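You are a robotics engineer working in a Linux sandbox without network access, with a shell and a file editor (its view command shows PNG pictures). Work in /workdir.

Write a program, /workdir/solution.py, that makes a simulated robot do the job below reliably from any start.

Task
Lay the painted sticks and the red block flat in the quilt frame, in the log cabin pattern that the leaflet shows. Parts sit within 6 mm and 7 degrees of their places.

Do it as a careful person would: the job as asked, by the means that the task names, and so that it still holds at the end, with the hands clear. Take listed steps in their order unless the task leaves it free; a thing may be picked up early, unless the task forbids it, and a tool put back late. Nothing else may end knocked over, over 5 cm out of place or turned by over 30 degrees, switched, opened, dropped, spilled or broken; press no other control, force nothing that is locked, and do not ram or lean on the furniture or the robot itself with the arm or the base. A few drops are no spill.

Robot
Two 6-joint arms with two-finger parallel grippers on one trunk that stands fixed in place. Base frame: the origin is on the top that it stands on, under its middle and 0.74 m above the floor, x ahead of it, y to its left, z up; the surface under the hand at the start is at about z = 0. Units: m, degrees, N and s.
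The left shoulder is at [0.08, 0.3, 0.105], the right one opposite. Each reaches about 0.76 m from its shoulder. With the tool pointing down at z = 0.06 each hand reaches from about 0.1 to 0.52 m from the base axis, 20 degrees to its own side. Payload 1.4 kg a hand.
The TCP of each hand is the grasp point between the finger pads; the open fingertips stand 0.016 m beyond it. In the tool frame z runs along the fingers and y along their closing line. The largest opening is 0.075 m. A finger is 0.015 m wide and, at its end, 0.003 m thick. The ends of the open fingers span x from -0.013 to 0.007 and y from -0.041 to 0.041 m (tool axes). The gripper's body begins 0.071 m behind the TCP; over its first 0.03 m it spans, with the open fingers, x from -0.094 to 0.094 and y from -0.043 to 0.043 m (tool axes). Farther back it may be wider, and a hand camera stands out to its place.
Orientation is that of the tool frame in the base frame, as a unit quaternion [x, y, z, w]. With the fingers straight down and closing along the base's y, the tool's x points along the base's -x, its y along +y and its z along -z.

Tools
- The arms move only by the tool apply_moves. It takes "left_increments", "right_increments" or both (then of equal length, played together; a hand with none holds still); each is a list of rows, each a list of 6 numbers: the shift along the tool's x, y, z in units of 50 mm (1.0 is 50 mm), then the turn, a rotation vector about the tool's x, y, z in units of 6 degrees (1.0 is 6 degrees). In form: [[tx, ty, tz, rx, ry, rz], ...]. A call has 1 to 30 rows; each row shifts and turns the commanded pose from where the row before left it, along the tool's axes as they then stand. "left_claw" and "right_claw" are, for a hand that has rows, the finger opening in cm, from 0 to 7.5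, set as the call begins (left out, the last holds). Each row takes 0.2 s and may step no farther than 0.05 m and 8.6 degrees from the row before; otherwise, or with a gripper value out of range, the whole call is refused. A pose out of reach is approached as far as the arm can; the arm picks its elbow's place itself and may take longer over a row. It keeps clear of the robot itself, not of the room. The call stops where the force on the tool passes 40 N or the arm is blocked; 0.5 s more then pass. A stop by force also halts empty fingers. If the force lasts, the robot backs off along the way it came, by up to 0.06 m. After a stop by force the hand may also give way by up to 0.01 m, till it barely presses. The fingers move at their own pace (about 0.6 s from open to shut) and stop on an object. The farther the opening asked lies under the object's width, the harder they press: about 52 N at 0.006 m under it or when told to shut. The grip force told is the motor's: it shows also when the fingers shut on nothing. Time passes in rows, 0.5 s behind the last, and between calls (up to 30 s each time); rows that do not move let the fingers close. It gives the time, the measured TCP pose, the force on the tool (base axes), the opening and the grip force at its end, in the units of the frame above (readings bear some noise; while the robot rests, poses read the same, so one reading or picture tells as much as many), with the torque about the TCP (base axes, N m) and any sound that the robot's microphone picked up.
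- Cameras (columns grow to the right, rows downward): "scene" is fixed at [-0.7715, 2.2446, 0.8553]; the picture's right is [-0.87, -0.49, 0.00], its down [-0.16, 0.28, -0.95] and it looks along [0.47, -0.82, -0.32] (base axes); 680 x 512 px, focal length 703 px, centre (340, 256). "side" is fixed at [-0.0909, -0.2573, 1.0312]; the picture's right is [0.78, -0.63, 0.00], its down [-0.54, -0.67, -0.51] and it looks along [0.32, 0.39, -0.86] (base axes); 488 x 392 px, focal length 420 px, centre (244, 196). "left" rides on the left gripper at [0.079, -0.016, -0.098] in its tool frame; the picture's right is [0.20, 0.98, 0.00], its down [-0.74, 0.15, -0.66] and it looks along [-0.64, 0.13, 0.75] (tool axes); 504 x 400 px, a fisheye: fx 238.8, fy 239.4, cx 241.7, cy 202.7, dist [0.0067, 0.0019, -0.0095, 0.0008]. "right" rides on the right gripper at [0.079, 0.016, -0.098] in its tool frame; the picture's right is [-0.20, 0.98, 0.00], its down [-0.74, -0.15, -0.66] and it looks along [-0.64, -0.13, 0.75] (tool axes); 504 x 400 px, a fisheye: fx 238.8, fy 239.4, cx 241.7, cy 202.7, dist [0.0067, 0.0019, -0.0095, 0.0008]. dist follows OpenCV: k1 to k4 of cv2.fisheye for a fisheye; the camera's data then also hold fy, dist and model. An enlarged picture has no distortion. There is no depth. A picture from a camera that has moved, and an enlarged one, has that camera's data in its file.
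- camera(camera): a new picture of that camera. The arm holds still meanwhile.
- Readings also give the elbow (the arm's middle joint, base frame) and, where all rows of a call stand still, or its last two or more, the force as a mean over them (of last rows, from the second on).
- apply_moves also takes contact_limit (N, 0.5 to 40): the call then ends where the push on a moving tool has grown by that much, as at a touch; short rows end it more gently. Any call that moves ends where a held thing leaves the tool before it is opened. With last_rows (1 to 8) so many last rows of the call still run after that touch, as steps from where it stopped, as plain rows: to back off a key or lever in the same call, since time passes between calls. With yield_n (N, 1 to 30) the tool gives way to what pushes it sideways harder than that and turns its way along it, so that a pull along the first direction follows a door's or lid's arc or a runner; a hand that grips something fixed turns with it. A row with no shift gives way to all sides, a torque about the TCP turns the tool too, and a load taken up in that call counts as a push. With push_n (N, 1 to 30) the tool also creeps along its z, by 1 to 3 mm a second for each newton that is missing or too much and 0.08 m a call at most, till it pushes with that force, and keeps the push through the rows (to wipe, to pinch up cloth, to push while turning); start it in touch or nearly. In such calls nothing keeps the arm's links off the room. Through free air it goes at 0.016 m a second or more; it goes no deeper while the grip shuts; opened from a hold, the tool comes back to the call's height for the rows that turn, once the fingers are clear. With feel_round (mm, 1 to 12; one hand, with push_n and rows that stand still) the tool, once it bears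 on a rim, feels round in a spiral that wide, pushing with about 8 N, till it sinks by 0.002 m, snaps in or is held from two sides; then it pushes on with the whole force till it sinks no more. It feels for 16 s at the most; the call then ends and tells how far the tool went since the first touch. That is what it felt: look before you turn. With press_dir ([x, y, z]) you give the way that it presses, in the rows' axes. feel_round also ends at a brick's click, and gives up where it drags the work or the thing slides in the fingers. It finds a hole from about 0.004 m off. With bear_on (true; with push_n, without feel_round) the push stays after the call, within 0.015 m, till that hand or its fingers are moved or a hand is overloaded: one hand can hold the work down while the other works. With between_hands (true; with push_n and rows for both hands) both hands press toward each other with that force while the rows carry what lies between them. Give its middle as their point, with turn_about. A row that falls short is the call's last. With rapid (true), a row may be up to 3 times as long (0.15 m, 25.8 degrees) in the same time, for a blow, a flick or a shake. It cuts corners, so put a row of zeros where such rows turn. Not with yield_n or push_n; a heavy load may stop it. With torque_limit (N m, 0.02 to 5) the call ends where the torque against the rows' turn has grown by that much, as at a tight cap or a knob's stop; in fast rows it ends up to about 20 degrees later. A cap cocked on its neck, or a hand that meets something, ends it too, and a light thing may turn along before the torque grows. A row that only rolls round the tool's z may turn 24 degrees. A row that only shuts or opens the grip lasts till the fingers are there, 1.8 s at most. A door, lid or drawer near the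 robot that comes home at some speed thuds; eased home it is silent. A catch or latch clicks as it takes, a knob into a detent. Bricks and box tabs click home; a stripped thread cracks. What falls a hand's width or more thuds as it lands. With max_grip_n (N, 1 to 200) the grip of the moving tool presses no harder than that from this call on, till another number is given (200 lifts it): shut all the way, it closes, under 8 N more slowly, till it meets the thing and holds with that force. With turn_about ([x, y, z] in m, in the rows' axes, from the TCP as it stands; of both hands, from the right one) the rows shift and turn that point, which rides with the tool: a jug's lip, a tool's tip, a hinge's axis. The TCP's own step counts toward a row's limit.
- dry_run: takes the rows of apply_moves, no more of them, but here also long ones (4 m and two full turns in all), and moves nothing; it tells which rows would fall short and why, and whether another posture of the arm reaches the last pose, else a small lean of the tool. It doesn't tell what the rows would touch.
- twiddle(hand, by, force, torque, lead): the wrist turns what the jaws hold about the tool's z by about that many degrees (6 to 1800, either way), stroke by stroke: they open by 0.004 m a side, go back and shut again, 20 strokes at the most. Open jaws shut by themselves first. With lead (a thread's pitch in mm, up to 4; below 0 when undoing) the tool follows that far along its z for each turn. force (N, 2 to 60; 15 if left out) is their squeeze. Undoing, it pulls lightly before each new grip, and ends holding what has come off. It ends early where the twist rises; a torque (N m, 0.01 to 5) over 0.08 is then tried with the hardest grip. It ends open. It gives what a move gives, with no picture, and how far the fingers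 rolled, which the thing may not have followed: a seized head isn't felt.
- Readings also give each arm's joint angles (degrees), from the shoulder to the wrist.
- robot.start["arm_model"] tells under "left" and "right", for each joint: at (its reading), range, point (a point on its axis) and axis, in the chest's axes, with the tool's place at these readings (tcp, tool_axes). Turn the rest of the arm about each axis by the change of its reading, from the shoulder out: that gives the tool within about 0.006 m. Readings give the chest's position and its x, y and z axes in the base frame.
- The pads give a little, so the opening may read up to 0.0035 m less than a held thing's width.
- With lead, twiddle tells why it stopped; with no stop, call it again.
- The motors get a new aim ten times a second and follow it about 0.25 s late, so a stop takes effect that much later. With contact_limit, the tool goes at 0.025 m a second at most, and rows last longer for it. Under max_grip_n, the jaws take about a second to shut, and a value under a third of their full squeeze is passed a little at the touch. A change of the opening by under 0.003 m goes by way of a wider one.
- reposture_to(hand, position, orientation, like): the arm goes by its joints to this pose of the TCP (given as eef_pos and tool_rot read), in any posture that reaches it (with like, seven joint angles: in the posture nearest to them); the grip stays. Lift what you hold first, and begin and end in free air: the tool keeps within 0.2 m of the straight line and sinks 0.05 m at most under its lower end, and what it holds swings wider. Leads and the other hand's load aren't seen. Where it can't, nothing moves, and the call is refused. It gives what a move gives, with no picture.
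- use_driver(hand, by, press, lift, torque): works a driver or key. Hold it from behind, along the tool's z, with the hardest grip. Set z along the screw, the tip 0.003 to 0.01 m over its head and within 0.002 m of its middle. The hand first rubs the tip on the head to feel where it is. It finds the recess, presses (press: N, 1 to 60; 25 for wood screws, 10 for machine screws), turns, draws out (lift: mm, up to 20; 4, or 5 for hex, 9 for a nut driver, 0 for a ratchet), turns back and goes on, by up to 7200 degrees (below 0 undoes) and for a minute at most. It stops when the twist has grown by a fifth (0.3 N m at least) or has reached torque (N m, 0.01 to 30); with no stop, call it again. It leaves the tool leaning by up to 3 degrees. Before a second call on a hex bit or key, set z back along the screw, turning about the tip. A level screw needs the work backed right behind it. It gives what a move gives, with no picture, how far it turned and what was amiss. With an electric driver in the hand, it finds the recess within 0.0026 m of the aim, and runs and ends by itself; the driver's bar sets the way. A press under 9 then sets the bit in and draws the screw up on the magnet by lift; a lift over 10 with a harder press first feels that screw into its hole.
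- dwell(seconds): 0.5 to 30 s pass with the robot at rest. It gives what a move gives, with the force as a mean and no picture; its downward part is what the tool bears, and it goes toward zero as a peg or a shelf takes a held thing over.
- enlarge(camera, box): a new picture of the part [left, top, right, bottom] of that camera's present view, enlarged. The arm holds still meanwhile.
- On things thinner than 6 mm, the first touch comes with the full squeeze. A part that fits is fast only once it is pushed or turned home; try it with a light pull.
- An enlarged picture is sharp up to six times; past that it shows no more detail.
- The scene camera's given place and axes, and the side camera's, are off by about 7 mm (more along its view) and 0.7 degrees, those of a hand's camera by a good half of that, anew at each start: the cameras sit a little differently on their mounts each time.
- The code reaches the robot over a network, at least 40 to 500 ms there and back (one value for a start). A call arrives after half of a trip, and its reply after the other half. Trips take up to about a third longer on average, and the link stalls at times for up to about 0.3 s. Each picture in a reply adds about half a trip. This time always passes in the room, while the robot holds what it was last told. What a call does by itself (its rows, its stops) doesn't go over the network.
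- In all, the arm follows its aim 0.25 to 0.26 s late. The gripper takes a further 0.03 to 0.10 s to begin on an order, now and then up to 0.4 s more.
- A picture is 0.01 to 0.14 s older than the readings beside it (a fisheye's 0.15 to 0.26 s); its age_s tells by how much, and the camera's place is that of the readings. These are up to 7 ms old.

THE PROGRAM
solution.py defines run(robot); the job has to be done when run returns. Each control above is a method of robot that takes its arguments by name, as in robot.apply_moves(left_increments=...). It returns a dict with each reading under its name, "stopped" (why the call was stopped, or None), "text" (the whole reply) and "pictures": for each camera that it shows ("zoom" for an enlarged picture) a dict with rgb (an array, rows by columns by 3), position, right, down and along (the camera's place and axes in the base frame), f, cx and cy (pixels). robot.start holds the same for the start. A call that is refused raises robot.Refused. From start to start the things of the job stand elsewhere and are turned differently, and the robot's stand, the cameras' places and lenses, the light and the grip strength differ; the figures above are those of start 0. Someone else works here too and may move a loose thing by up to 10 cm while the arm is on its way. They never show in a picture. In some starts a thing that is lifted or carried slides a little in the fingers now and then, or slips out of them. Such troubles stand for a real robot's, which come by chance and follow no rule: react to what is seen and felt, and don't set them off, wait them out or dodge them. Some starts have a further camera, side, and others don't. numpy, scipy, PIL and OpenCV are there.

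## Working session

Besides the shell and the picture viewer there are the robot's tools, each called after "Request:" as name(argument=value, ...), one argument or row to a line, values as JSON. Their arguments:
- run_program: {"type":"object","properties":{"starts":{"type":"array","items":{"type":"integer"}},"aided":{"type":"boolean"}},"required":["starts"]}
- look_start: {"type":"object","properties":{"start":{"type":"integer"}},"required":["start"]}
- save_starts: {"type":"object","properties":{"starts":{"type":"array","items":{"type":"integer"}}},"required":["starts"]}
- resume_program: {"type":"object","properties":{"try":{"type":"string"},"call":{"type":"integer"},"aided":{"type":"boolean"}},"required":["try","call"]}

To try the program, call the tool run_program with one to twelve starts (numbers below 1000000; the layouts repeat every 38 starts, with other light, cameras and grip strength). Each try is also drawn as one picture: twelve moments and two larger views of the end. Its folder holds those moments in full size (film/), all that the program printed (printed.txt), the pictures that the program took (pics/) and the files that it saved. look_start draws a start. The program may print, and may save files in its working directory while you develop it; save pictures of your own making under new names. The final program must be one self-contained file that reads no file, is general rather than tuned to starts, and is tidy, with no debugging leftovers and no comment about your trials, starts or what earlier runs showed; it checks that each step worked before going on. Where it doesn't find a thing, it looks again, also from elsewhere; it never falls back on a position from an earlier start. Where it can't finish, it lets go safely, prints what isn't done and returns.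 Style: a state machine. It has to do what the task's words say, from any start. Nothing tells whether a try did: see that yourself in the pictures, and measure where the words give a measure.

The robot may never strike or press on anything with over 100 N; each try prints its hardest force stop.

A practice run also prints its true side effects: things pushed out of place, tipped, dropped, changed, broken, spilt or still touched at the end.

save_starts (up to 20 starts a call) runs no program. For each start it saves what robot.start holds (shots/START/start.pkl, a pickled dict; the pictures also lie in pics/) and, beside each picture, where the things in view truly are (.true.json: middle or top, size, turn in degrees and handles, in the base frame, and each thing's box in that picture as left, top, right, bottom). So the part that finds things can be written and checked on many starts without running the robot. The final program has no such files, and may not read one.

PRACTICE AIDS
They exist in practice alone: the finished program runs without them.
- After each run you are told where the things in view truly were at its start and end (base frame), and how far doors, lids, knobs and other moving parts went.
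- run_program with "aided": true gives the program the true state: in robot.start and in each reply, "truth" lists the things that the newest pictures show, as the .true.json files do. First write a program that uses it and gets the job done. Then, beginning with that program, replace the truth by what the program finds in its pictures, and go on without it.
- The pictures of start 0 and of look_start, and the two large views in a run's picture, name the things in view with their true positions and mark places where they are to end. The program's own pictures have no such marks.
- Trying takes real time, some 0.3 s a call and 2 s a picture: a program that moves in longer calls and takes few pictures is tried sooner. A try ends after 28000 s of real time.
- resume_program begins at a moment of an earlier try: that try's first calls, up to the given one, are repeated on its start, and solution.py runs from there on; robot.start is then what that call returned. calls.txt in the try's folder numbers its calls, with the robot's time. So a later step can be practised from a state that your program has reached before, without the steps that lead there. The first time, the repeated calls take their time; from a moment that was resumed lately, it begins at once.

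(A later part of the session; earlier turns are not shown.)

Request:
run_program(
  starts=[190,126,128,132,136,147,113,116,79,80,81,82],
)

```text
start 190: the program ran to its end; ended at 1743 s after 1135 calls; force stops 0; side effects: none; picture: runs/037_start190/film.png
truly, at the start (base frame, m): quilt frame middle [0.278, 0.299, 0.01], turned 15.0 degrees; red block middle [0.662, 0.561, 0.009], turned -133.0 degrees; short yellow stick middle [0.645, 0.752, 0.009], turned 139.0 degrees; long yellow stick middle [0.462, 0.353, 0.009], turned 122.0 degrees; short teal stick middle [0.152, -0.077, 0.009], turned 176.0 degrees; long teal stick middle [0.494, 0.282, 0.009], turned 160.0 degrees; short pink stick middle [0.281, 0.514, 0.014], turned 106.0 degrees; long pink stick middle [0.114, 0.531, 0.009], turned 40.0 degrees; short purple stick middle [0.239, -0.082, 0.014], turned 33.0 degrees; long purple stick middle [0.367, -0.149, 0.009], turned -176.0 degrees; short beige stick middle [0.507, 0.845, 0.009], turned -14.0 degrees; long beige stick middle [0.441, 0.529, 0.014], turned -33.0 degrees; short blue stick middle [0.122, 0.043, 0.009], turned -106.0 degrees; long blue stick middle [0.41, -0.07, 0.014], turned 0.0 degrees; short white stick middle [0.29, 0.685, 0.014], turned 0.0 degrees; long white stick middle [0.277, 0.619, 0.014], turned 175.0 degrees
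truly, at the end (base frame, m): 
red block: the left arm was stopped: stopped in row 12 (left hand): the held thing left the tool; the commanded pose is now the measured one
All parts lie in the frame.

start 126: the program ran to its end; ended at 1742 s after 1099 calls; force stops 0; side effects: none; picture: runs/037_start126/film.png
truly, at the start (base frame, m): quilt frame middle [0.278, 0.277, 0.01], turned 4.0 degrees; red block middle [0.399, 0.637, 0.014], turned -160.0 degrees; short yellow stick middle [0.118, 0.381, 0.009], turned 57.0 degrees; long yellow stick middle [0.32, 0.684, 0.014], turned -133.0 degrees; short teal stick middle [0.119, 0.142, 0.009], turned -160.0 degrees; long teal stick middle [0.52, 0.028, 0.009], turned -92.0 degrees; short pink stick middle [0.601, 0.591, 0.009], turned -51.0 degrees; long pink stick middle [0.668, 0.711, 0.009], turned 91.0 degrees; short purple stick middle [0.269, -0.041, 0.014], turned 93.0 degrees; long purple stick middle [0.428, 0.03, 0.014], turned 0.0 degrees; short beige stick middle [0.272, 0.635, 0.014], turned 0.0 degrees; long beige stick middle [0.419, 0.535, 0.014], turned 0.0 degrees; short blue stick middle [0.144, -0.077, 0.009], turned 96.0 degrees; long blue stick middle [0.41, -0.07, 0.014], turned 0.0 degrees; short white stick middle [0.118, 0.549, 0.009], turned 102.0 degrees; long white stick middle [0.453, 0.638, 0.014], turned -86.0 degrees
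truly, at the end (base frame, m): quilt frame middle [0.278, 0.277, 0.01], turned 4.0 degrees; red block middle [0.276, 0.276, 0.02], turned 5.0 degrees; short yellow stick middle [0.282, 0.249, 0.02], turned -177.0 degrees; long yellow stick middle [0.307, 0.269, 0.02], turned 94.0 degrees; short teal stick middle [0.287, 0.307, 0.02], turned 4.0 degrees; long teal stick middle [0.249, 0.274, 0.02], turned -86.0 degrees; short pink stick middle [0.281, 0.231, 0.02], turned 4.0 degrees; long pink stick middle [0.325, 0.273, 0.02], turned -86.0 degrees; short purple stick middle [0.285, 0.324, 0.02], turned -176.0 degrees; long purple stick middle [0.232, 0.274, 0.02], turned -86.0 degrees; short beige stick middle [0.282, 0.213, 0.02], turned 4.0 degrees; long beige stick middle [0.342, 0.272, 0.02], turned -86.0 degrees; short blue stick middle [0.284, 0.342, 0.02], turned -176.0 degrees; long blue stick middle [0.214, 0.273, 0.02], turned -86.0 degrees; short white stick middle [0.283, 0.196, 0.02], turned 4.0 degrees; long white stick middle [0.36, 0.274, 0.02], turned 94.0 degrees
long pink stick: the left arm has no free way
All parts lie in the frame.

start 128: the program ran to its end; ended at 1808 s after 1117 calls; force stops 0; side effects: none; picture: runs/037_start128/film.png
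truly, at the start (base frame, m): quilt frame middle [0.313, 0.083, 0.01], turned -95.0 degrees; red block middle [0.379, 0.38, 0.014], turned 18.0 degrees; short yellow stick middle [0.146, 0.271, 0.009], turned -61.0 degrees; long yellow stick middle [0.384, 0.232, 0.009], turned -171.0 degrees; short teal stick middle [0.331, -0.18, 0.014], turned 166.0 degrees; long teal stick middle [0.48, -0.105, 0.014], turned -76.0 degrees; short pink stick middle [0.455, 0.492, 0.014], turned 177.0 degrees; long pink stick middle [0.554, 0.55, 0.009], turned -92.0 degrees; short purple stick middle [0.273, -0.374, 0.009], turned -139.0 degrees; long purple stick middle [0.525, -0.213, 0.009], turned 90.0 degrees; short beige stick middle [0.247, 0.409, 0.014], turned -95.0 degrees; long beige stick middle [0.485, 0.154, 0.009], turned -124.0 degrees; short blue stick middle [0.089, -0.096, 0.009], turned 116.0 degrees; long blue stick middle [0.41, -0.27, 0.014], turned 0.0 degrees; short white stick middle [0.29, 0.485, 0.014], turned 0.0 degrees; long white stick middle [0.313, 0.539, 0.009], turned -180.0 degrees
truly, at the end (base frame, m): quilt frame middle [0.313, 0.083, 0.01], turned -95.0 degrees; red block middle [0.313, 0.085, 0.02], turned -6.0 degrees; short yellow stick middle [0.308, 0.055, 0.02], turned 175.0 degrees; long yellow stick middle [0.341, 0.073, 0.02], turned 85.0 degrees; short teal stick middle [0.323, 0.111, 0.02], turned 175.0 degrees; long teal stick middle [0.284, 0.084, 0.02], turned -95.0 degrees; short pink stick middle [0.307, 0.037, 0.02], turned 175.0 degrees; long pink stick middle [0.358, 0.069, 0.02], turned 85.0 degrees; short purple stick middle [0.325, 0.129, 0.02], turned 175.0 degrees; long purple stick middle [0.267, 0.086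, 0.02], turned 85.0 degrees; short beige stick middle [0.307, 0.019, 0.02], turned 175.0 degrees; long beige stick middle [0.376, 0.069, 0.02], turned 85.0 degrees; short blue stick middle [0.328, 0.146, 0.02], turned 175.0 degrees; long blue stick middle [0.249, 0.088, 0.02], turned 85.0 degrees; short white stick middle [0.306, 0.002, 0.02], turned -5.0 degrees; long white stick middle [0.394, 0.068, 0.02], turned 85.0 degrees
short black stick: the fingers came down on something
red block: its first end did not dip in
All parts lie in the frame.

start 132: the program ran to its end; ended at 1718 s after 1113 calls; force stops 0; side effects: none; picture: runs/037_start132/film.png
truly, at the start (base frame, m): quilt frame middle [0.327, 0.287, 0.01], turned -90.0 degrees; red block middle [0.271, 0.477, 0.014], turned 136.0 degrees; short yellow stick middle [0.37, 0.506, 0.014], turned -156.0 degrees; long yellow stick middle [0.431, 0.548, 0.014], turned -49.0 degrees; long teal stick middle [0.528, 0.021, 0.009], turned 75.0 degrees; short pink stick middle [0.167, 0.32, 0.009], turned 1.0 degrees; long pink stick middle [0.533, 0.827, 0.009], turned -159.0 degrees; short purple stick middle [0.306, -0.087, 0.014], turned -33.0 degrees; long purple stick middle [0.428, 0.03, 0.014], turned 0.0 degrees; short beige stick middle [0.306, 0.64, 0.014], turned 2.0 degrees; long beige stick middle [0.597, 0.656, 0.009], turned 69.0 degrees; short blue stick middle [0.15, 0.186, 0.009], turned -68.0 degrees; long blue stick middle [0.452, -0.148, 0.009], turned -180.0 degrees; short white stick middle [0.29, 0.685, 0.014], turned 0.0 degrees; long white stick middle [0.117, 0.452, 0.009], turned -56.0 degrees; short black stick middle [0.299, 0.08, 0.014],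 turned 0.0 degrees
truly, at the end (base frame, m): quilt frame middle [0.327, 0.287, 0.01], turned -90.0 degrees; red block middle [0.325, 0.286, 0.02], turned 92.0 degrees; short yellow stick middle [0.327, 0.259, 0.02], turned 180.0 degrees; long yellow stick middle [0.355, 0.277, 0.02], turned 90.0 degrees; short teal stick middle [0.337, 0.316, 0.02], turned 180.0 degrees; long teal stick middle [0.298, 0.289, 0.02], turned 90.0 degrees; short pink stick middle [0.328, 0.241, 0.02], turned 0.0 degrees; long pink stick middle [0.373, 0.278, 0.02], turned 90.0 degrees; short purple stick middle [0.337, 0.334, 0.02], turned 0.0 degrees; long purple stick middle [0.28, 0.287, 0.02], turned 90.0 degrees; short beige stick middle [0.327, 0.223, 0.02], turned 0.0 degrees; long beige stick middle [0.391, 0.278, 0.02], turned -90.0 degrees; short blue stick middle [0.337, 0.351, 0.02], turned 0.0 degrees; long blue stick middle [0.263, 0.287, 0.02], turned -90.0 degrees; short white stick middle [0.327, 0.206, 0.02], turned 0.0 degrees; long white stick middle [0.408, 0.278, 0.02], turned 90.0 degrees
short pink stick: the fingers came down on something
All parts lie in the frame.

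start 136: the program ran to its end; ended at 1662 s after 1073 calls; force stops 0; side effects: none; picture: runs/037_start136/film.png
truly, at the start (base frame, m): quilt frame middle [0.302, 0.223, 0.01], turned -88.0 degrees; red block middle [0.098, 0.454, 0.009], turned -51.0 degrees; short yellow stick middle [0.301, 0.494, 0.014], turned 159.0 degrees; long yellow stick middle [0.523, 0.518, 0.009], turned 80.0 degrees; short teal stick middle [0.323, 0.068, 0.014], turned -13.0 degrees; long teal stick middle [0.244, 0.062, 0.014], turned 179.0 degrees; short pink stick middle [0.218, 0.481, 0.014], turned 61.0 degrees; long pink stick middle [0.378, 0.475, 0.014], turned -62.0 degrees; short purple stick middle [0.252, -0.231, 0.009], turned 44.0 degrees; long purple stick middle [0.484, 0.036, 0.014], turned 80.0 degrees; short beige stick middle [0.147, 0.203, 0.009], turned -83.0 degrees; long beige stick middle [0.63, 0.581, 0.009], turned -3.0 degrees; short blue stick middle [0.108, 0.069, 0.009], turned 110.0 degrees; long blue stick middle [0.41, -0.12, 0.014], turned 0.0 degrees; short white stick middle [0.312, 0.631, 0.014], turned 161.0 degrees; long white stick middle [0.269, 0.748, 0.009], turned 8.0 degrees
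truly, at the end (base frame, m): quilt frame middle [0.302, 0.223, 0.01], turned -88.0 degrees; red block middle [0.3, 0.223, 0.02], turned -89.0 degrees; short yellow stick middle [0.301, 0.194, 0.02], turned -178.0 degrees; long yellow stick middle [0.331, 0.214, 0.02], turned -88.0 degrees; short teal stick middle [0.312, 0.252, 0.02], turned 2.0 degrees; long teal stick middle [0.273, 0.223, 0.02], turned 92.0 degrees; short pink stick middle [0.303, 0.176, 0.02], turned 2.0 degrees; long pink stick middle [0.349, 0.217, 0.02], turned 92.0 degrees; short purple stick middle [0.308, 0.269, 0.02], turned -178.0 degrees; long purple stick middle [0.256, 0.22, 0.02], turned -88.0 degrees; short beige stick middle [0.305, 0.159, 0.02], turned 2.0 degrees; long beige stick middle [0.366, 0.216, 0.02], turned -88.0 degrees; short blue stick middle [0.309, 0.287, 0.02], turned -178.0 degrees; long blue stick middle [0.238, 0.221, 0.02], turned 92.0 degrees; short white stick middle [0.304, 0.141, 0.02], turned -178.0 degrees; long white stick middle [0.384, 0.217, 0.02], turned -88.0 degrees
short purple stick: the fingers shut to 0 mm, which is not its width
All parts lie in the frame.

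start 147: the program ran to its end; ended at 1785 s after 1091 calls; force stops 0; side effects: none; picture: runs/037_start147/film.png
truly, at the start (base frame, m): quilt frame middle [0.359, 0.29, 0.01], turned -92.0 degrees; red block middle [0.259, 0.636, 0.014], turned -55.0 degrees; short yellow stick middle [0.126, 0.633, 0.009], turned 11.0 degrees; long yellow stick middle [0.608, 0.664, 0.009], turned -151.0 degrees; short teal stick middle [0.521, 0.017, 0.009], turned -88.0 degrees; long teal stick middle [0.45, -0.164, 0.009], turned 145.0 degrees; short pink stick middle [0.152, 0.4, 0.009], turned -110.0 degrees; long pink stick middle [0.444, 0.788, 0.009], turned -10.0 degrees; short purple stick middle [0.343, -0.157, 0.009], turned -14.0 degrees; long purple stick middle [0.344, 0.105, 0.014], turned -21.0 degrees; short beige stick middle [0.261, 0.507, 0.014], turned -96.0 degrees; long beige stick middle [0.116, 0.524, 0.009], turned -102.0 degrees; short blue stick middle [0.269, 0.042, 0.014], turned 0.0 degrees; long blue stick middle [0.31, -0.074, 0.014], turned -13.0 degrees; short white stick middle [0.405, 0.522, 0.014], turned 4.0 degrees; long white stick middle [0.401, 0.585, 0.014], turned 0.0 degrees
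truly, at the end (base frame, m): quilt frame middle [0.359, 0.29, 0.01], turned -92.0 degrees; red block middle [0.259, 0.636, 0.014], turned -55.0 degrees; short yellow stick middle [0.126, 0.633, 0.009], turned 11.0 degrees; long yellow stick middle [0.608, 0.664, 0.009], turned -151.0 degrees; short teal stick middle [0.451, -0.034, 0.009], turned -82.0 degrees; long teal stick middle [0.331, 0.292, 0.02], turned -92.0 degrees; short pink stick middle [0.357, 0.243, 0.02], turned 178.0 degrees; long pink stick middle [0.405, 0.278, 0.02], turned -92.0 degrees; short purple stick middle [0.372, 0.336, 0.02], turned -2.0 degrees; long purple stick middle [0.313, 0.293, 0.02], turned 88.0 degrees; short beige stick middle [0.356, 0.226, 0.02], turned 178.0 degrees; long beige stick middle [0.423, 0.277, 0.02], turned 88.0 degrees; short blue stick middle [0.372, 0.353, 0.02], turned -2.0 degrees; long blue stick middle [0.296, 0.293, 0.02], turned 88.0 degrees; short white stick middle [0.357, 0.208, 0.02], turned -2.0 degrees; long white stick middle [0.441, 0.277, 0.02], turned 88.0 degrees
short teal stick: the fingers shut to 22 mm, which is not its width
short teal stick: the fingers shut to 22 mm, which is not its width
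short teal stick: the fingers came down on something
short teal stick: the fingers came down on something
short teal stick: the fingers came down on something
short teal stick: the fingers shut to 21 mm, which is not its width
short teal stick: the fingers shut to 21 mm, which is not its width
short teal stick: the fingers shut to 21 mm, which is not its width
short teal stick: the fingers shut to 21 mm, which is not its width

start 113: the program ran to its end; ended at 1978 s after 1106 calls; force stops 0; side effects: none; picture: runs/037_start113/film.png
truly, at the start (base frame, m): quilt frame middle [0.329, 0.302, 0.01], turned -95.0 degrees; red block middle [0.53, 0.556, 0.009], turned 8.0 degrees; short yellow stick middle [0.147, 0.488, 0.009], turned -179.0 degrees; long yellow stick middle [0.641, 0.677, 0.009], turned 163.0 degrees; short teal stick middle [0.118, 0.178, 0.009], turned 71.0 degrees; long teal stick middle [0.455, -0.083, 0.014], turned -5.0 degrees; short pink stick middle [0.135, 0.415, 0.009], turned -64.0 degrees; long pink stick middle [0.37, 0.791, 0.009], turned 15.0 degrees; short purple stick middle [0.26, -0.084, 0.014], turned -3.0 degrees; long purple stick middle [0.422, 0.16, 0.009], turned -1.0 degrees; short beige stick middle [0.24, 0.53, 0.014], turned 52.0 degrees; long beige stick middle [0.419, 0.535, 0.014], turned 0.0 degrees; short blue stick middle [0.284, 0.015, 0.014], turned -3.0 degrees; long blue stick middle [0.394, -0.122, 0.014], turned 172.0 degrees; short white stick middle [0.466, 0.872, 0.009], turned 156.0 degrees; long white stick middle [0.416, 0.691, 0.014], turned 5.0 degrees
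truly, at the end (base frame, m): quilt frame middle [0.329, 0.302, 0.01], turned -95.0 degrees; red block middle [0.328, 0.302, 0.02], turned 175.0 degrees; short yellow stick middle [0.325, 0.274, 0.02], turned 175.0 degrees; long yellow stick middle [0.357, 0.289, 0.02], turned -95.0 degrees; short teal stick middle [0.339, 0.33, 0.02], turned 175.0 degrees; long teal stick middle [0.3, 0.306, 0.02], turned 85.0 degrees; short pink stick middle [0.323, 0.256, 0.02], turned 175.0 degrees; long pink stick middle [0.374, 0.29, 0.02], turned 85.0 degrees; short purple stick middle [0.343, 0.347, 0.02], turned -5.0 degrees; long purple stick middle [0.283, 0.307, 0.02], turned 85.0 degrees; short beige stick middle [0.322, 0.238, 0.02], turned -5.0 degrees; long beige stick middle [0.392, 0.287, 0.02], turned -95.0 degrees; short blue stick middle [0.344, 0.365, 0.02], turned -5.0 degrees; long blue stick middle [0.265, 0.309, 0.02], turned -95.0 degrees; short white stick middle [0.322, 0.221, 0.02], turned -5.0 degrees; long white stick middle [0.409, 0.285, 0.02], turned 85.0 degrees
All parts lie in the frame.

start 116: the program ran to its end; ended at 1753 s after 1081 calls; force stops 0; side effects: none; picture: runs/037_start116/film.png
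truly, at the start (base frame, m): quilt frame middle [0.368, 0.24, 0.01], turned 167.0 degrees; red block middle [0.568, 0.566, 0.009], turned 169.0 degrees; short yellow stick middle [0.223, 0.736, 0.009], turned 173.0 degrees; long yellow stick middle [0.347, 0.756, 0.009], turned 79.0 degrees; short teal stick middle [0.299, -0.139, 0.014], turned 92.0 degrees; long teal stick middle [0.446, 0.03, 0.014], turned 0.0 degrees; short pink stick middle [0.182, 0.258, 0.009], turned 83.0 degrees; long pink stick middle [0.317, 0.637, 0.014], turned 151.0 degrees; short purple stick middle [0.114, 0.088, 0.009], turned 89.0 degrees; long purple stick middle [0.428, -0.02, 0.014], turned 0.0 degrees; short beige stick middle [0.315, 0.575, 0.014], turned 174.0 degrees; long beige stick middle [0.419, 0.485, 0.014], turned 0.0 degrees; short blue stick middle [0.431, -0.198, 0.009], turned 0.0 degrees; long blue stick middle [0.41, -0.12, 0.014], turned 0.0 degrees; short white stick middle [0.124, 0.53, 0.009], turned 109.0 degrees; long white stick middle [0.401, 0.535, 0.014], turned 0.0 degrees
truly, at the end (base frame, m): quilt frame middle [0.368, 0.239, 0.01], turned 167.0 degrees; red block middle [0.367, 0.242, 0.02], turned 167.0 degrees; short yellow stick middle [0.36, 0.212, 0.02], turned -13.0 degrees; long yellow stick middle [0.394, 0.223, 0.02], turned -103.0 degrees; short teal stick middle [0.385, 0.265, 0.02], turned 167.0 degrees; long teal stick middle [0.341, 0.248, 0.02], turned 77.0 degrees; short pink stick middle [0.359, 0.194, 0.02], turned 167.0 degrees; long pink stick middle [0.412, 0.222, 0.02], turned 77.0 degrees; short purple stick middle [0.387, 0.283, 0.02], turned 167.0 degrees; long purple stick middle [0.323, 0.249, 0.02], turned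 77.0 degrees; short beige stick middle [0.354, 0.177, 0.02], turned 167.0 degrees; long beige stick middle [0.429, 0.216, 0.02], turned -103.0 degrees; short blue stick middle [0.392, 0.3, 0.02], turned -13.0 degrees; long blue stick middle [0.306, 0.254, 0.02], turned 77.0 degrees; short white stick middle [0.351, 0.16, 0.02], turned -13.0 degrees; long white stick middle [0.446, 0.213, 0.02], turned -103.0 degrees
short black stick: its first end did not dip in
All parts lie in the frame.

start 79: the program ran to its end; ended at 1889 s after 1184 calls; force stops 0; side effects: none; picture: runs/037_start79/film.png
truly, at the start (base frame, m): quilt frame middle [0.252, 0.303, 0.01], turned -90.0 degrees; red block middle [0.588, 0.597, 0.009], turned 30.0 degrees; short yellow stick middle [0.202, 0.481, 0.014], turned -96.0 degrees; long yellow stick middle [0.254, 0.544, 0.014], turned 153.0 degrees; short teal stick middle [0.42, -0.164, 0.009], turned 27.0 degrees; long teal stick middle [0.407, 0.102, 0.014], turned -1.0 degrees; short pink stick middle [0.079, 0.584, 0.009], turned 161.0 degrees; long pink stick middle [0.242, 0.692, 0.014], turned -7.0 degrees; short purple stick middle [0.104, 0.167, 0.009], turned -105.0 degrees; long purple stick middle [0.388, 0.052, 0.014], turned -1.0 degrees; short beige stick middle [0.222, 0.635, 0.014], turned 0.0 degrees; long beige stick middle [0.389, 0.502, 0.014], turned 14.0 degrees; short blue stick middle [0.241, 0.055, 0.014], turned -1.0 degrees; long blue stick middle [0.368, -0.047, 0.014], turned -1.0 degrees; short white stick middle [0.292, 0.798, 0.009], turned -31.0 degrees; long white stick middle [0.351, 0.585, 0.014], turned 0.0 degrees
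truly, at the end (base frame, m): quilt frame middle [0.252, 0.302, 0.01], turned -90.0 degrees; red block middle [0.25, 0.3, 0.02], turned -180.0 degrees; short yellow stick middle [0.254, 0.273, 0.02], turned 180.0 degrees; long yellow stick middle [0.28, 0.292, 0.02], turned 90.0 degrees; short teal stick middle [0.262, 0.331, 0.02], turned 0.0 degrees; long teal stick middle [0.223, 0.304, 0.02], turned 90.0 degrees; short pink stick middle [0.25, 0.256, 0.02], turned 0.0 degrees; long pink stick middle [0.298, 0.295, 0.02], turned -90.0 degrees; short purple stick middle [0.259, 0.349, 0.02], turned 0.0 degrees; long purple stick middle [0.205, 0.303, 0.02], turned 90.0 degrees; short beige stick middle [0.251, 0.238, 0.02], turned 0.0 degrees; long beige stick middle [0.316, 0.293, 0.02], turned -90.0 degrees; short blue stick middle [0.261, 0.366, 0.02], turned 0.0 degrees; long blue stick middle [0.188, 0.303, 0.02], turned -90.0 degrees; short white stick middle [0.251, 0.221, 0.02], turned -180.0 degrees; long white stick middle [0.333, 0.294, 0.02], turned -90.0 degrees
short black stick: its first end did not dip in
short black stick: the left arm fell short of its mark
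long white stick: the frame does not show below it
long blue stick: the left arm fell short of its mark
long pink stick: the fingers shut to 0 mm, which is not its width
All parts lie in the frame.

start 80: the program ran to its end; ended at 1848 s after 1107 calls; force stops 0; side effects: none; picture: runs/037_start80/film.png
truly, at the start (base frame, m): quilt frame middle [0.315, 0.26, 0.01], turned -91.0 degrees; red block middle [0.233, 0.511, 0.014], turned 89.0 degrees; short yellow stick middle [0.087, 0.461, 0.009], turned -8.0 degrees; long yellow stick middle [0.278, 0.44, 0.014], turned -98.0 degrees; short teal stick middle [0.165, 0.164, 0.009], turned -96.0 degrees; long teal stick middle [0.424, 0.035, 0.014], turned 61.0 degrees; short pink stick middle [0.472, 0.297, 0.009], turned 38.0 degrees; long pink stick middle [0.614, 0.601, 0.009], turned -98.0 degrees; short purple stick middle [0.263, -0.12, 0.014], turned 0.0 degrees; long purple stick middle [0.325, -0.004, 0.014], turned -4.0 degrees; short beige stick middle [0.389, 0.53, 0.014], turned -172.0 degrees; long beige stick middle [0.426, 0.436, 0.014], turned -166.0 degrees; short blue stick middle [0.442, 0.116, 0.009], turned -1.0 degrees; long blue stick middle [0.441, -0.084, 0.014], turned 121.0 degrees; short white stick middle [0.293, 0.583, 0.014], turned 101.0 degrees; long white stick middle [0.338, 0.743, 0.009], turned -168.0 degrees
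truly, at the end (base frame, m): quilt frame middle [0.315, 0.26, 0.01], turned -91.0 degrees; red block middle [0.313, 0.258, 0.02], turned -2.0 degrees; short yellow stick middle [0.316, 0.231, 0.02], turned 179.0 degrees; long yellow stick middle [0.343, 0.249, 0.02], turned 89.0 degrees; short teal stick middle [0.326, 0.288, 0.02], turned -1.0 degrees; long teal stick middle [0.286, 0.261, 0.02], turned -91.0 degrees; short pink stick middle [0.313, 0.213, 0.02], turned -1.0 degrees; long pink stick middle [0.361, 0.249, 0.02], turned 89.0 degrees; short purple stick middle [0.326, 0.306, 0.02], turned -1.0 degrees; long purple stick middle [0.268, 0.261, 0.02], turned 89.0 degrees; short beige stick middle [0.312, 0.196, 0.02], turned 179.0 degrees; long beige stick middle [0.379, 0.249, 0.02], turned 89.0 degrees; short blue stick middle [0.326, 0.323, 0.02], turned -1.0 degrees; long blue stick middle [0.251, 0.261, 0.02], turned 89.0 degrees; short white stick middle [0.313, 0.178, 0.02], turned -1.0 degrees; long white stick middle [0.396, 0.248, 0.02], turned 89.0 degrees
short blue stick: the fingers came down on something
short blue stick: the left arm was stopped: stopped in row 8 (left hand): the held thing left the tool; the commanded pose is now the measured one
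All parts lie in the frame.

start 81: the program ran to its end; ended at 1577 s after 1003 calls; force stops 0; side effects: none; picture: runs/037_start81/film.png
truly, at the start (base frame, m): quilt frame middle [0.209, 0.096, 0.01], turned -10.0 degrees; red block middle [0.479, 0.153, 0.009], turned 155.0 degrees; short yellow stick middle [0.482, 0.583, 0.009], turned 32.0 degrees; long yellow stick middle [0.443, 0.276, 0.014], turned -69.0 degrees; short teal stick middle [0.533, -0.198, 0.009], turned -96.0 degrees; long teal stick middle [0.446, -0.12, 0.014], turned 0.0 degrees; short pink stick middle [0.271, 0.367, 0.014], turned -21.0 degrees; long pink stick middle [0.35, 0.27, 0.014], turned 163.0 degrees; short purple stick middle [0.118, -0.168, 0.009], turned 70.0 degrees; long purple stick middle [0.428, -0.17, 0.014], turned 0.0 degrees; short beige stick middle [0.158, 0.414, 0.009], turned 96.0 degrees; long beige stick middle [0.29, 0.455, 0.014], turned 3.0 degrees; short blue stick middle [0.259, -0.236, 0.014], turned 105.0 degrees; long blue stick middle [0.457, 0.034, 0.009], turned 101.0 degrees; short white stick middle [0.32, 0.609, 0.009], turned 153.0 degrees; long white stick middle [0.459, 0.412, 0.014], turned -74.0 degrees
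truly, at the end (base frame, m): quilt frame middle [0.209, 0.096, 0.01], turned -10.0 degrees; red block middle [0.208, 0.095, 0.02], turned 169.0 degrees; short yellow stick middle [0.204, 0.068, 0.02], turned -10.0 degrees; long yellow stick middle [0.236, 0.081, 0.02], turned -100.0 degrees; short teal stick middle [0.222, 0.123, 0.02], turned 170.0 degrees; long teal stick middle [0.181, 0.1, 0.02], turned 80.0 degrees; short pink stick middle [0.2, 0.051, 0.02], turned -10.0 degrees; long pink stick middle [0.253, 0.079, 0.02], turned 80.0 degrees; short purple stick middle [0.225, 0.14, 0.02], turned 170.0 degrees; long purple stick middle [0.163, 0.103, 0.02], turned 80.0 degrees; short beige stick middle [0.197, 0.033, 0.02], turned -10.0 degrees; long beige stick middle [0.271, 0.076, 0.02], turned -100.0 degrees; short blue stick middle [0.228, 0.158, 0.02], turned -10.0 degrees; long blue stick middle [0.146, 0.107, 0.02], turned 80.0 degrees; short white stick middle [0.195, 0.016, 0.02], turned 170.0 degrees; long white stick middle [0.288, 0.073, 0.02], turned -100.0 degrees
short purple stick: the fingers came down on something
All parts lie in the frame.

start 82: the program ran to its end; ended at 1632 s after 1100 calls; force stops 0; side effects: none; picture: runs/037_start82/film.png
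truly, at the start (base frame, m): quilt frame middle [0.308, 0.214, 0.01], turned -90.0 degrees; red block middle [0.311, 0.721, 0.009], turned 78.0 degrees; short yellow stick middle [0.568, 0.541, 0.009], turned -78.0 degrees; long yellow stick middle [0.605, 0.67, 0.009], turned 146.0 degrees; short teal stick middle [0.425, -0.325, 0.009], turned -92.0 degrees; long teal stick middle [0.407, 0.068, 0.009], turned 169.0 degrees; short pink stick middle [0.265, 0.39, 0.014], turned -177.0 degrees; long pink stick middle [0.458, 0.58, 0.014], turned -177.0 degrees; short purple stick middle [0.368, 0.02, 0.014], turned -175.0 degrees; long purple stick middle [0.119, -0.073, 0.009], turned 85.0 degrees; short beige stick middle [0.271, 0.458, 0.014], turned -1.0 degrees; long beige stick middle [0.442, 0.449, 0.014], turned 68.0 degrees; short blue stick middle [0.135, 0.066, 0.009], turned -116.0 degrees; long blue stick middle [0.359, -0.172, 0.014], turned 179.0 degrees; short white stick middle [0.29, 0.585, 0.014], turned 0.0 degrees; long white stick middle [0.14, 0.417, 0.009], turned -94.0 degrees
truly, at the end (base frame, m): quilt frame middle [0.308, 0.214, 0.01], turned -90.0 degrees; red block middle [0.308, 0.215, 0.02], turned -2.0 degrees; short yellow stick middle [0.308, 0.185, 0.02], turned 0.0 degrees; long yellow stick middle [0.336, 0.203, 0.02], turned 90.0 degrees; short teal stick middle [0.318, 0.242, 0.02], turned 180.0 degrees; long teal stick middle [0.279, 0.215, 0.02], turned 90.0 degrees; short pink stick middle [0.306, 0.167, 0.02], turned 180.0 degrees; long pink stick middle [0.354, 0.203, 0.02], turned 90.0 degrees; short purple stick middle [0.318, 0.26, 0.02], turned 180.0 degrees; long purple stick middle [0.262, 0.214, 0.02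], turned 90.0 degrees; short beige stick middle [0.307, 0.15, 0.02], turned 0.0 degrees; long beige stick middle [0.372, 0.205, 0.02], turned -90.0 degrees; short blue stick middle [0.318, 0.278, 0.02], turned 0.0 degrees; long blue stick middle [0.244, 0.213, 0.02], turned -90.0 degrees; short white stick middle [0.307, 0.132, 0.02], turned 0.0 degrees; long white stick middle [0.39, 0.205, 0.02], turned 90.0 degrees
All parts lie in the frame.
```

```bash
cd /workdir; grep -n "short teal" runs/037_start147/log.txt | head -2; awk '/CHOOSE long teal/{f=0} /short teal/{f=1} f' runs/037_start147/log.txt | grep -vE "CHOOSE|PLAN|anchor|look" | sed -E 's/ cpu=[0-9]+//; s/ stick//; s/ +/ /g' | cut -c1-170 | head -90; tail -5 runs/037_start190/log.txt
```

```text
816:779 t=1174 cpu=154 PLAN short teal stick 
817:779 t=1174 cpu=155 DRAG short teal stick at [519.3  17.4   7.7] yaw 89
779 t=1174 DRAG short teal at [519.3 17.4 7.7] yaw 89
 tug left 0.075 move [499.2 1.5 9.9 388.8 68.1 17.8] lean [20.7 19. 16.7 16.2 16.2 16.3]
 go 787 drag miss [-3. -0.6 -3.4] F [-13.5, 7.4, -2.7]
 DEV 788 [-0.3 -0.2 0.2 4. 0.6 -1. ] q [-33.2 38.1 60.3 76.9 15.5 50.7]
 go 788 drag miss [16.4 -5.4 2.3] F [4.7, -1.3, -0.6]
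 fingers 793 34.6 -> 34.9
 fingers 795 24.6 -> 24.8
796 t=1226 APPROACH short teal at [437.4 58.2 11.3] yaw 99 left direct grasp [ 6.9 -0. 14.4] z [-0.13, 0.0, -0.99] open 35
 fingers 797 75.0 -> 75.1
800 t=1229 GRASP short teal 
 fingers 801 34.6 -> 35.3
 go 804 settle miss [-1.2 -0.7 0.8] F [-4.4, 3.1, -1.1]
 go 805 settle miss [-2. -0.3 -0.8] F [0.5, 0.7, 1.0]
 fingers 806 0.0 -> 21.6
 TROUBLE the fingers shut to 22 mm, which is not its width
806 t=1242 RECOVER short teal 
 fingers 807 25.6 -> 25.8
 fingers 810 34.6 -> 34.6
 fingers 812 24.6 -> 24.6
813 t=1249 APPROACH short teal at [438.5 58.7 11.7] yaw 99 left direct grasp [10.9 -0. 14.9] z [-0.38, 0.0, -0.92] open 35
 fingers 814 75.0 -> 75.1
817 t=1252 GRASP short teal 
 fingers 818 34.6 -> 35.0
 go 821 settle miss [-1. -1.9 -0.4] F [-4.5, 1.3, -1.7]
 go 822 settle miss [-1. -1.7 -0. ] F [-0.1, -0.3, -0.4]
 go 823 settle miss [-1. -1.9 -0.1] F [0.6, -0.5, 0.8]
 go 824 settle miss [-2.1 -1.6 -0.6] F [-1.3, -0.2, 0.4]
 fingers 825 0.0 -> 21.6
 TROUBLE the fingers shut to 22 mm, which is not its width
825 t=1268 RECOVER short teal 
 fingers 826 25.6 -> 25.4
828 t=1272 DRAG short teal at [438.7 59.7 12.2] yaw 99
 fingers 832 0.0 -> 0.0
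 tug right 0.0 move [456.5 67.5 14.2 429. 55.4 14.2] lean [13.8 13.8 13.8 11. 11. 11. ]
 fingers 835 75.0 -> 75.0
 DEV 837 [ 0.3 1.3 -1.5 0.5 -0.4 -0.3] q [ 44.7 44.5 37. 79.2 -6.1 -95.9]
 DEV 838 [ 0.3 1.3 -1.5 0.5 -0.4 -0.3] q [ 44.7 44.5 37. 79.2 -6.1 -95.9]
 fingers 841 0.0 -> 0.0
 go 844 drag miss [-1.9 0.8 -1.7] F [-5.7, -6.1, -0.5]
 DEV 845 [ 0.7 -0.6 1.3 2.9 -0.9 0.2] q [ 44.9 46.6 47.1 74. -5.5 -96.5]
 go 845 drag miss [17.8 7. 12.8] F [8.6, 4.8, 2.1]
 fingers 847 75.0 -> 74.9
 fingers 854 34.6 -> 34.0
 fingers 856 24.6 -> 24.3
857 t=1347 APPROACH short teal at [441.2 52.7 11.7] yaw 99 left direct grasp [ 0. -0. 13.8] z [-0.0, 0.0, -1.0] open 35
 fingers 858 75.0 -> 74.3
862 t=1356 GRASP short teal 
 fingers 863 34.6 -> 34.5
 go 866 settle miss [-1. -0.7 1. ] F [-4.4, 3.3, -0.5]
 go 867 settle miss [-0.4 -1.3 5.1] F [-4.4, 3.1, 2.2]
 go 868 settle miss [-0.3 -1.5 5.1] F [-1.4, 0.3, 3.4]
 go 869 settle miss [-0.3 -1.7 5.2] F [1.4, -2.3, 4.3]
 TROUBLE the fingers came down on something
869 t=1366 RECOVER short teal 
 fingers 870 38.5 -> 38.4
872 t=1370 LOCATE short teal 
 DEV 889 [ 0.4 0.8 -1.5 1.2 0.7 0.6] q [ 72.5 22.7 53.8 88.7 21.5 -35.5]
 hunt 0.80 (array([438.9, 52.8, 12.2]), 'yaw 97 tilt 4') None
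891 t=1396 JUDGE short teal 
 offset [-82.2 260.2 -5.7 -0.1 0. -80. ]
 fingers 894 34.6 -> 34.6
 fingers 896 24.6 -> 24.3
897 t=1408 APPROACH short teal at [438.9 52.8 13.8] yaw 97 left direct grasp [ 8. -0. 14.7] z [-0.5, 0.0, -0.87] open 35
 fingers 898 75.0 -> 75.1
902 t=1417 GRASP short teal 
 fingers 903 34.6 -> 35.1
 go 906 settle miss [-0.5 -1. -0.5] F [-4.4, 1.9, 0.1]
 go 907 settle miss [-1.2 -1.2 4.1] F [0.5, -1.0, 5.0]
 go 908 settle miss [-1.1 -1.1 4.3] F [-0.1, 0.1, 3.3]
 go 909 settle miss [-1.1 -1.2 4.3] F [-1.5, 0.7, 3.7]
 TROUBLE the fingers came down on something
909 t=1427 RECOVER short teal 
 fingers 910 39.1 -> 39.2
912 t=1431 DRAG short teal at [441.8 58.2 12.3] yaw 99
 fingers 916 0.0 -> 0.0
 tug right 0.0 move [438.7 95. 14.3 430.3 15.5 14.3] lean [16. 16. 13. 13. 10. 10.]
 fingers 919 75.0 -> 75.1
 fingers 923 0.0 -> 0.0
 go 926 drag miss [-0.9 2.1 0.5] F [-6.6, -4.4, -1.0]
 go 927 drag miss [8.7 6.1 5.9] F [6.7, 4.8, 0.4]
 fingers 929 75.0 -> 75.2
 fingers 935 34.6 -> 34.8
 fingers 937 24.6 -> 25.0
938 t=1497 APPROACH short teal at [446.7 -11. 14.7] yaw 102 left direct grasp [-0.7 0. 14.8] z [-0.26, 0.0, -0.97] open 35
 fingers 939 75.0 -> 74.8
943 t=1506 GRASP short teal 
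 fingers 944 34.6 -> 34.8
 go 947 settle miss [-0.4 -1.4 -0.2] F [-6.5, 4.8, -0.9]
 go 948 settle miss [-0.6 -1. 5.6] F [5.8, -4.7, 1.7]
 go 949 settle miss [-0.9 -1.3 5.1] F [7.4, -5.8, 5.7]
   look 1133 left tcp [322.1 332.  203.9]
     fit frame quilt frame d [ 1.4 -0.2 -0.3  0.1 -0.4 -0.4] 19.7/27.3 0.80  str 0.9
   shares [100  77  94 100 100  94 100 100 100 100 100 100 100 100 100 100 100]
1133 t=1738 cpu=256 FINISH red block 
END 1135 1742.6 laid 17 troubles 1
```

View /workdir/runs/037_start190/film.png

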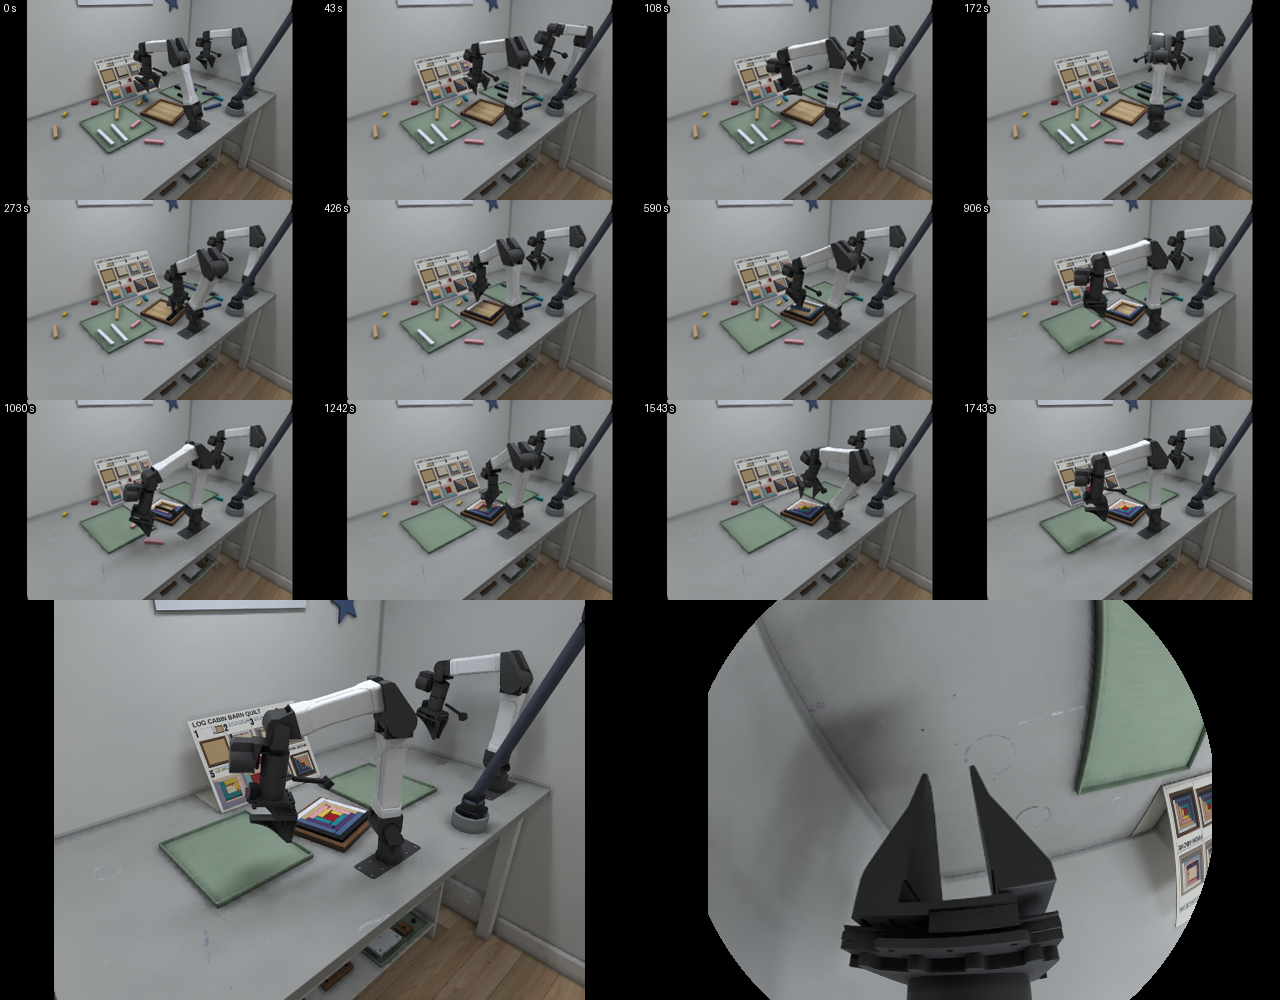

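```bash
cd /workdir; grep -n "leaflet" runs/037_start147/log.txt | cut -c1-300; sed -n '812,835p' runs/037_start147/log.txt | cut -c1-150; ls runs/037_start147/st | grep -E "^l7[89].*png|^l80.*png"; cat dev/show.py
```

```text
42:   leaflet [525.  271.1] trays [(array([347.3, 583.8]), np.float64(140.0), np.float64(160.0)), (array([350.3,   1.7]), np.float64(140.0), np.float64(160.0))] frame [358.1 287.8] [9, 11]
     fit part long teal st d [-1.2 -0.1  0.6 -0.2 -0.2  0.2] vis [1. 1. 1. 1.] sup [1. 1. 1. 1.] str 0.3
779 t=1174 cpu=154 JUDGE long teal stick 
   offset [-1.2 -0.1  0.6 -0.2 -0.2  0.2]
779 t=1174 cpu=154 CHOOSE long teal stick 
779 t=1174 cpu=154 PLAN short teal stick 
779 t=1174 cpu=155 DRAG short teal stick at [519.3  17.4   7.7] yaw 89
   tug left 0.075 move [499.2   1.5   9.9 388.8  68.1  17.8] lean [20.7 19.  16.7 16.2 16.2 16.3]
   look 784 left tcp [503.9   2.9 129.2]
   go 787 drag miss [-3.  -0.6 -3.4] F [-13.5, 7.4, -2.7]
   DEV 788 [-0.3 -0.2  0.2  4.   0.6 -1. ] q [-33.2  38.1  60.3  76.9  15.5  50.7]
   go 788 drag miss [16.4 -5.4  2.3] F [4.7, -1.3, -0.6]
   look 792 left tcp [394.7  69.  151. ]
792 t=1223 cpu=211 CHOOSE short teal stick 
792 t=1223 cpu=211 PLAN short teal stick 
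   fingers 793 34.6 -> 34.9
   fingers 795 24.6 -> 24.8
796 t=1226 cpu=211 APPROACH short teal stick at [437.4  58.2  11.3] yaw 99 left direct grasp [ 6.9 -0.  14.4] z [-0.13, 0.0, -0.99] open 35
   fingers 797 75.0 -> 75.1
   look 800 left tcp [439.   62.  127.8]
800 t=1229 cpu=212 GRASP short teal stick 
   fingers 801 34.6 -> 35.3
   go 804 settle miss [-1.2 -0.7  0.8] F [-4.4, 3.1, -1.1]
   go 805 settle miss [-2.  -0.3 -0.8] F [0.5, 0.7, 1.0]
   fingers 806 0.0 -> 21.6
l784.png
l79.png
l792.png
l800.png
import sys,pickle,glob,cv2,numpy as np
# show.py scale RUN N N RUN N ...
k=float(sys.argv[1]);ims=[]
for n in sys.argv[2:]:
    if '_' in n: d=glob.glob('/workdir/runs/'+n.replace('_','_start'))[0];tag=n;continue
    I=cv2.resize(cv2.imread(f'{d}/st/l{n}.png'),None,fx=k,fy=k,interpolation=cv2.INTER_CUBIC if k>1 else cv2.INTER_AREA)
    try: F=pickle.load(open(f'{d}/st/l{n}.fit','rb'))
    except Exception: F=[]
    for name,px,ok in F:
        if 'frame' in name: px=px[:144:2]
        for u in px[::2]:
            if np.isfinite(u).all() and abs(u).max()<2000: cv2.circle(I,tuple(int(round(x)) for x in ((u+.5)*k-.5)*16),8,(0,255,0) if ok else (0,0,255),-1,cv2.LINE_AA,4)
    cv2.putText(I,tag+' '+n,(5,18),0,.55,(0,255,255),2);ims.append(I)
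c=max(1,int(1550//ims[0].shape[1]));c=min(c,len(ims))
while len(ims)%c: ims.append(0*ims[0])
cv2.imwrite('/workdir/v/a.png',np.vstack([np.hstack(ims[i:i+c]) for i in range(0,len(ims),c)]))
```

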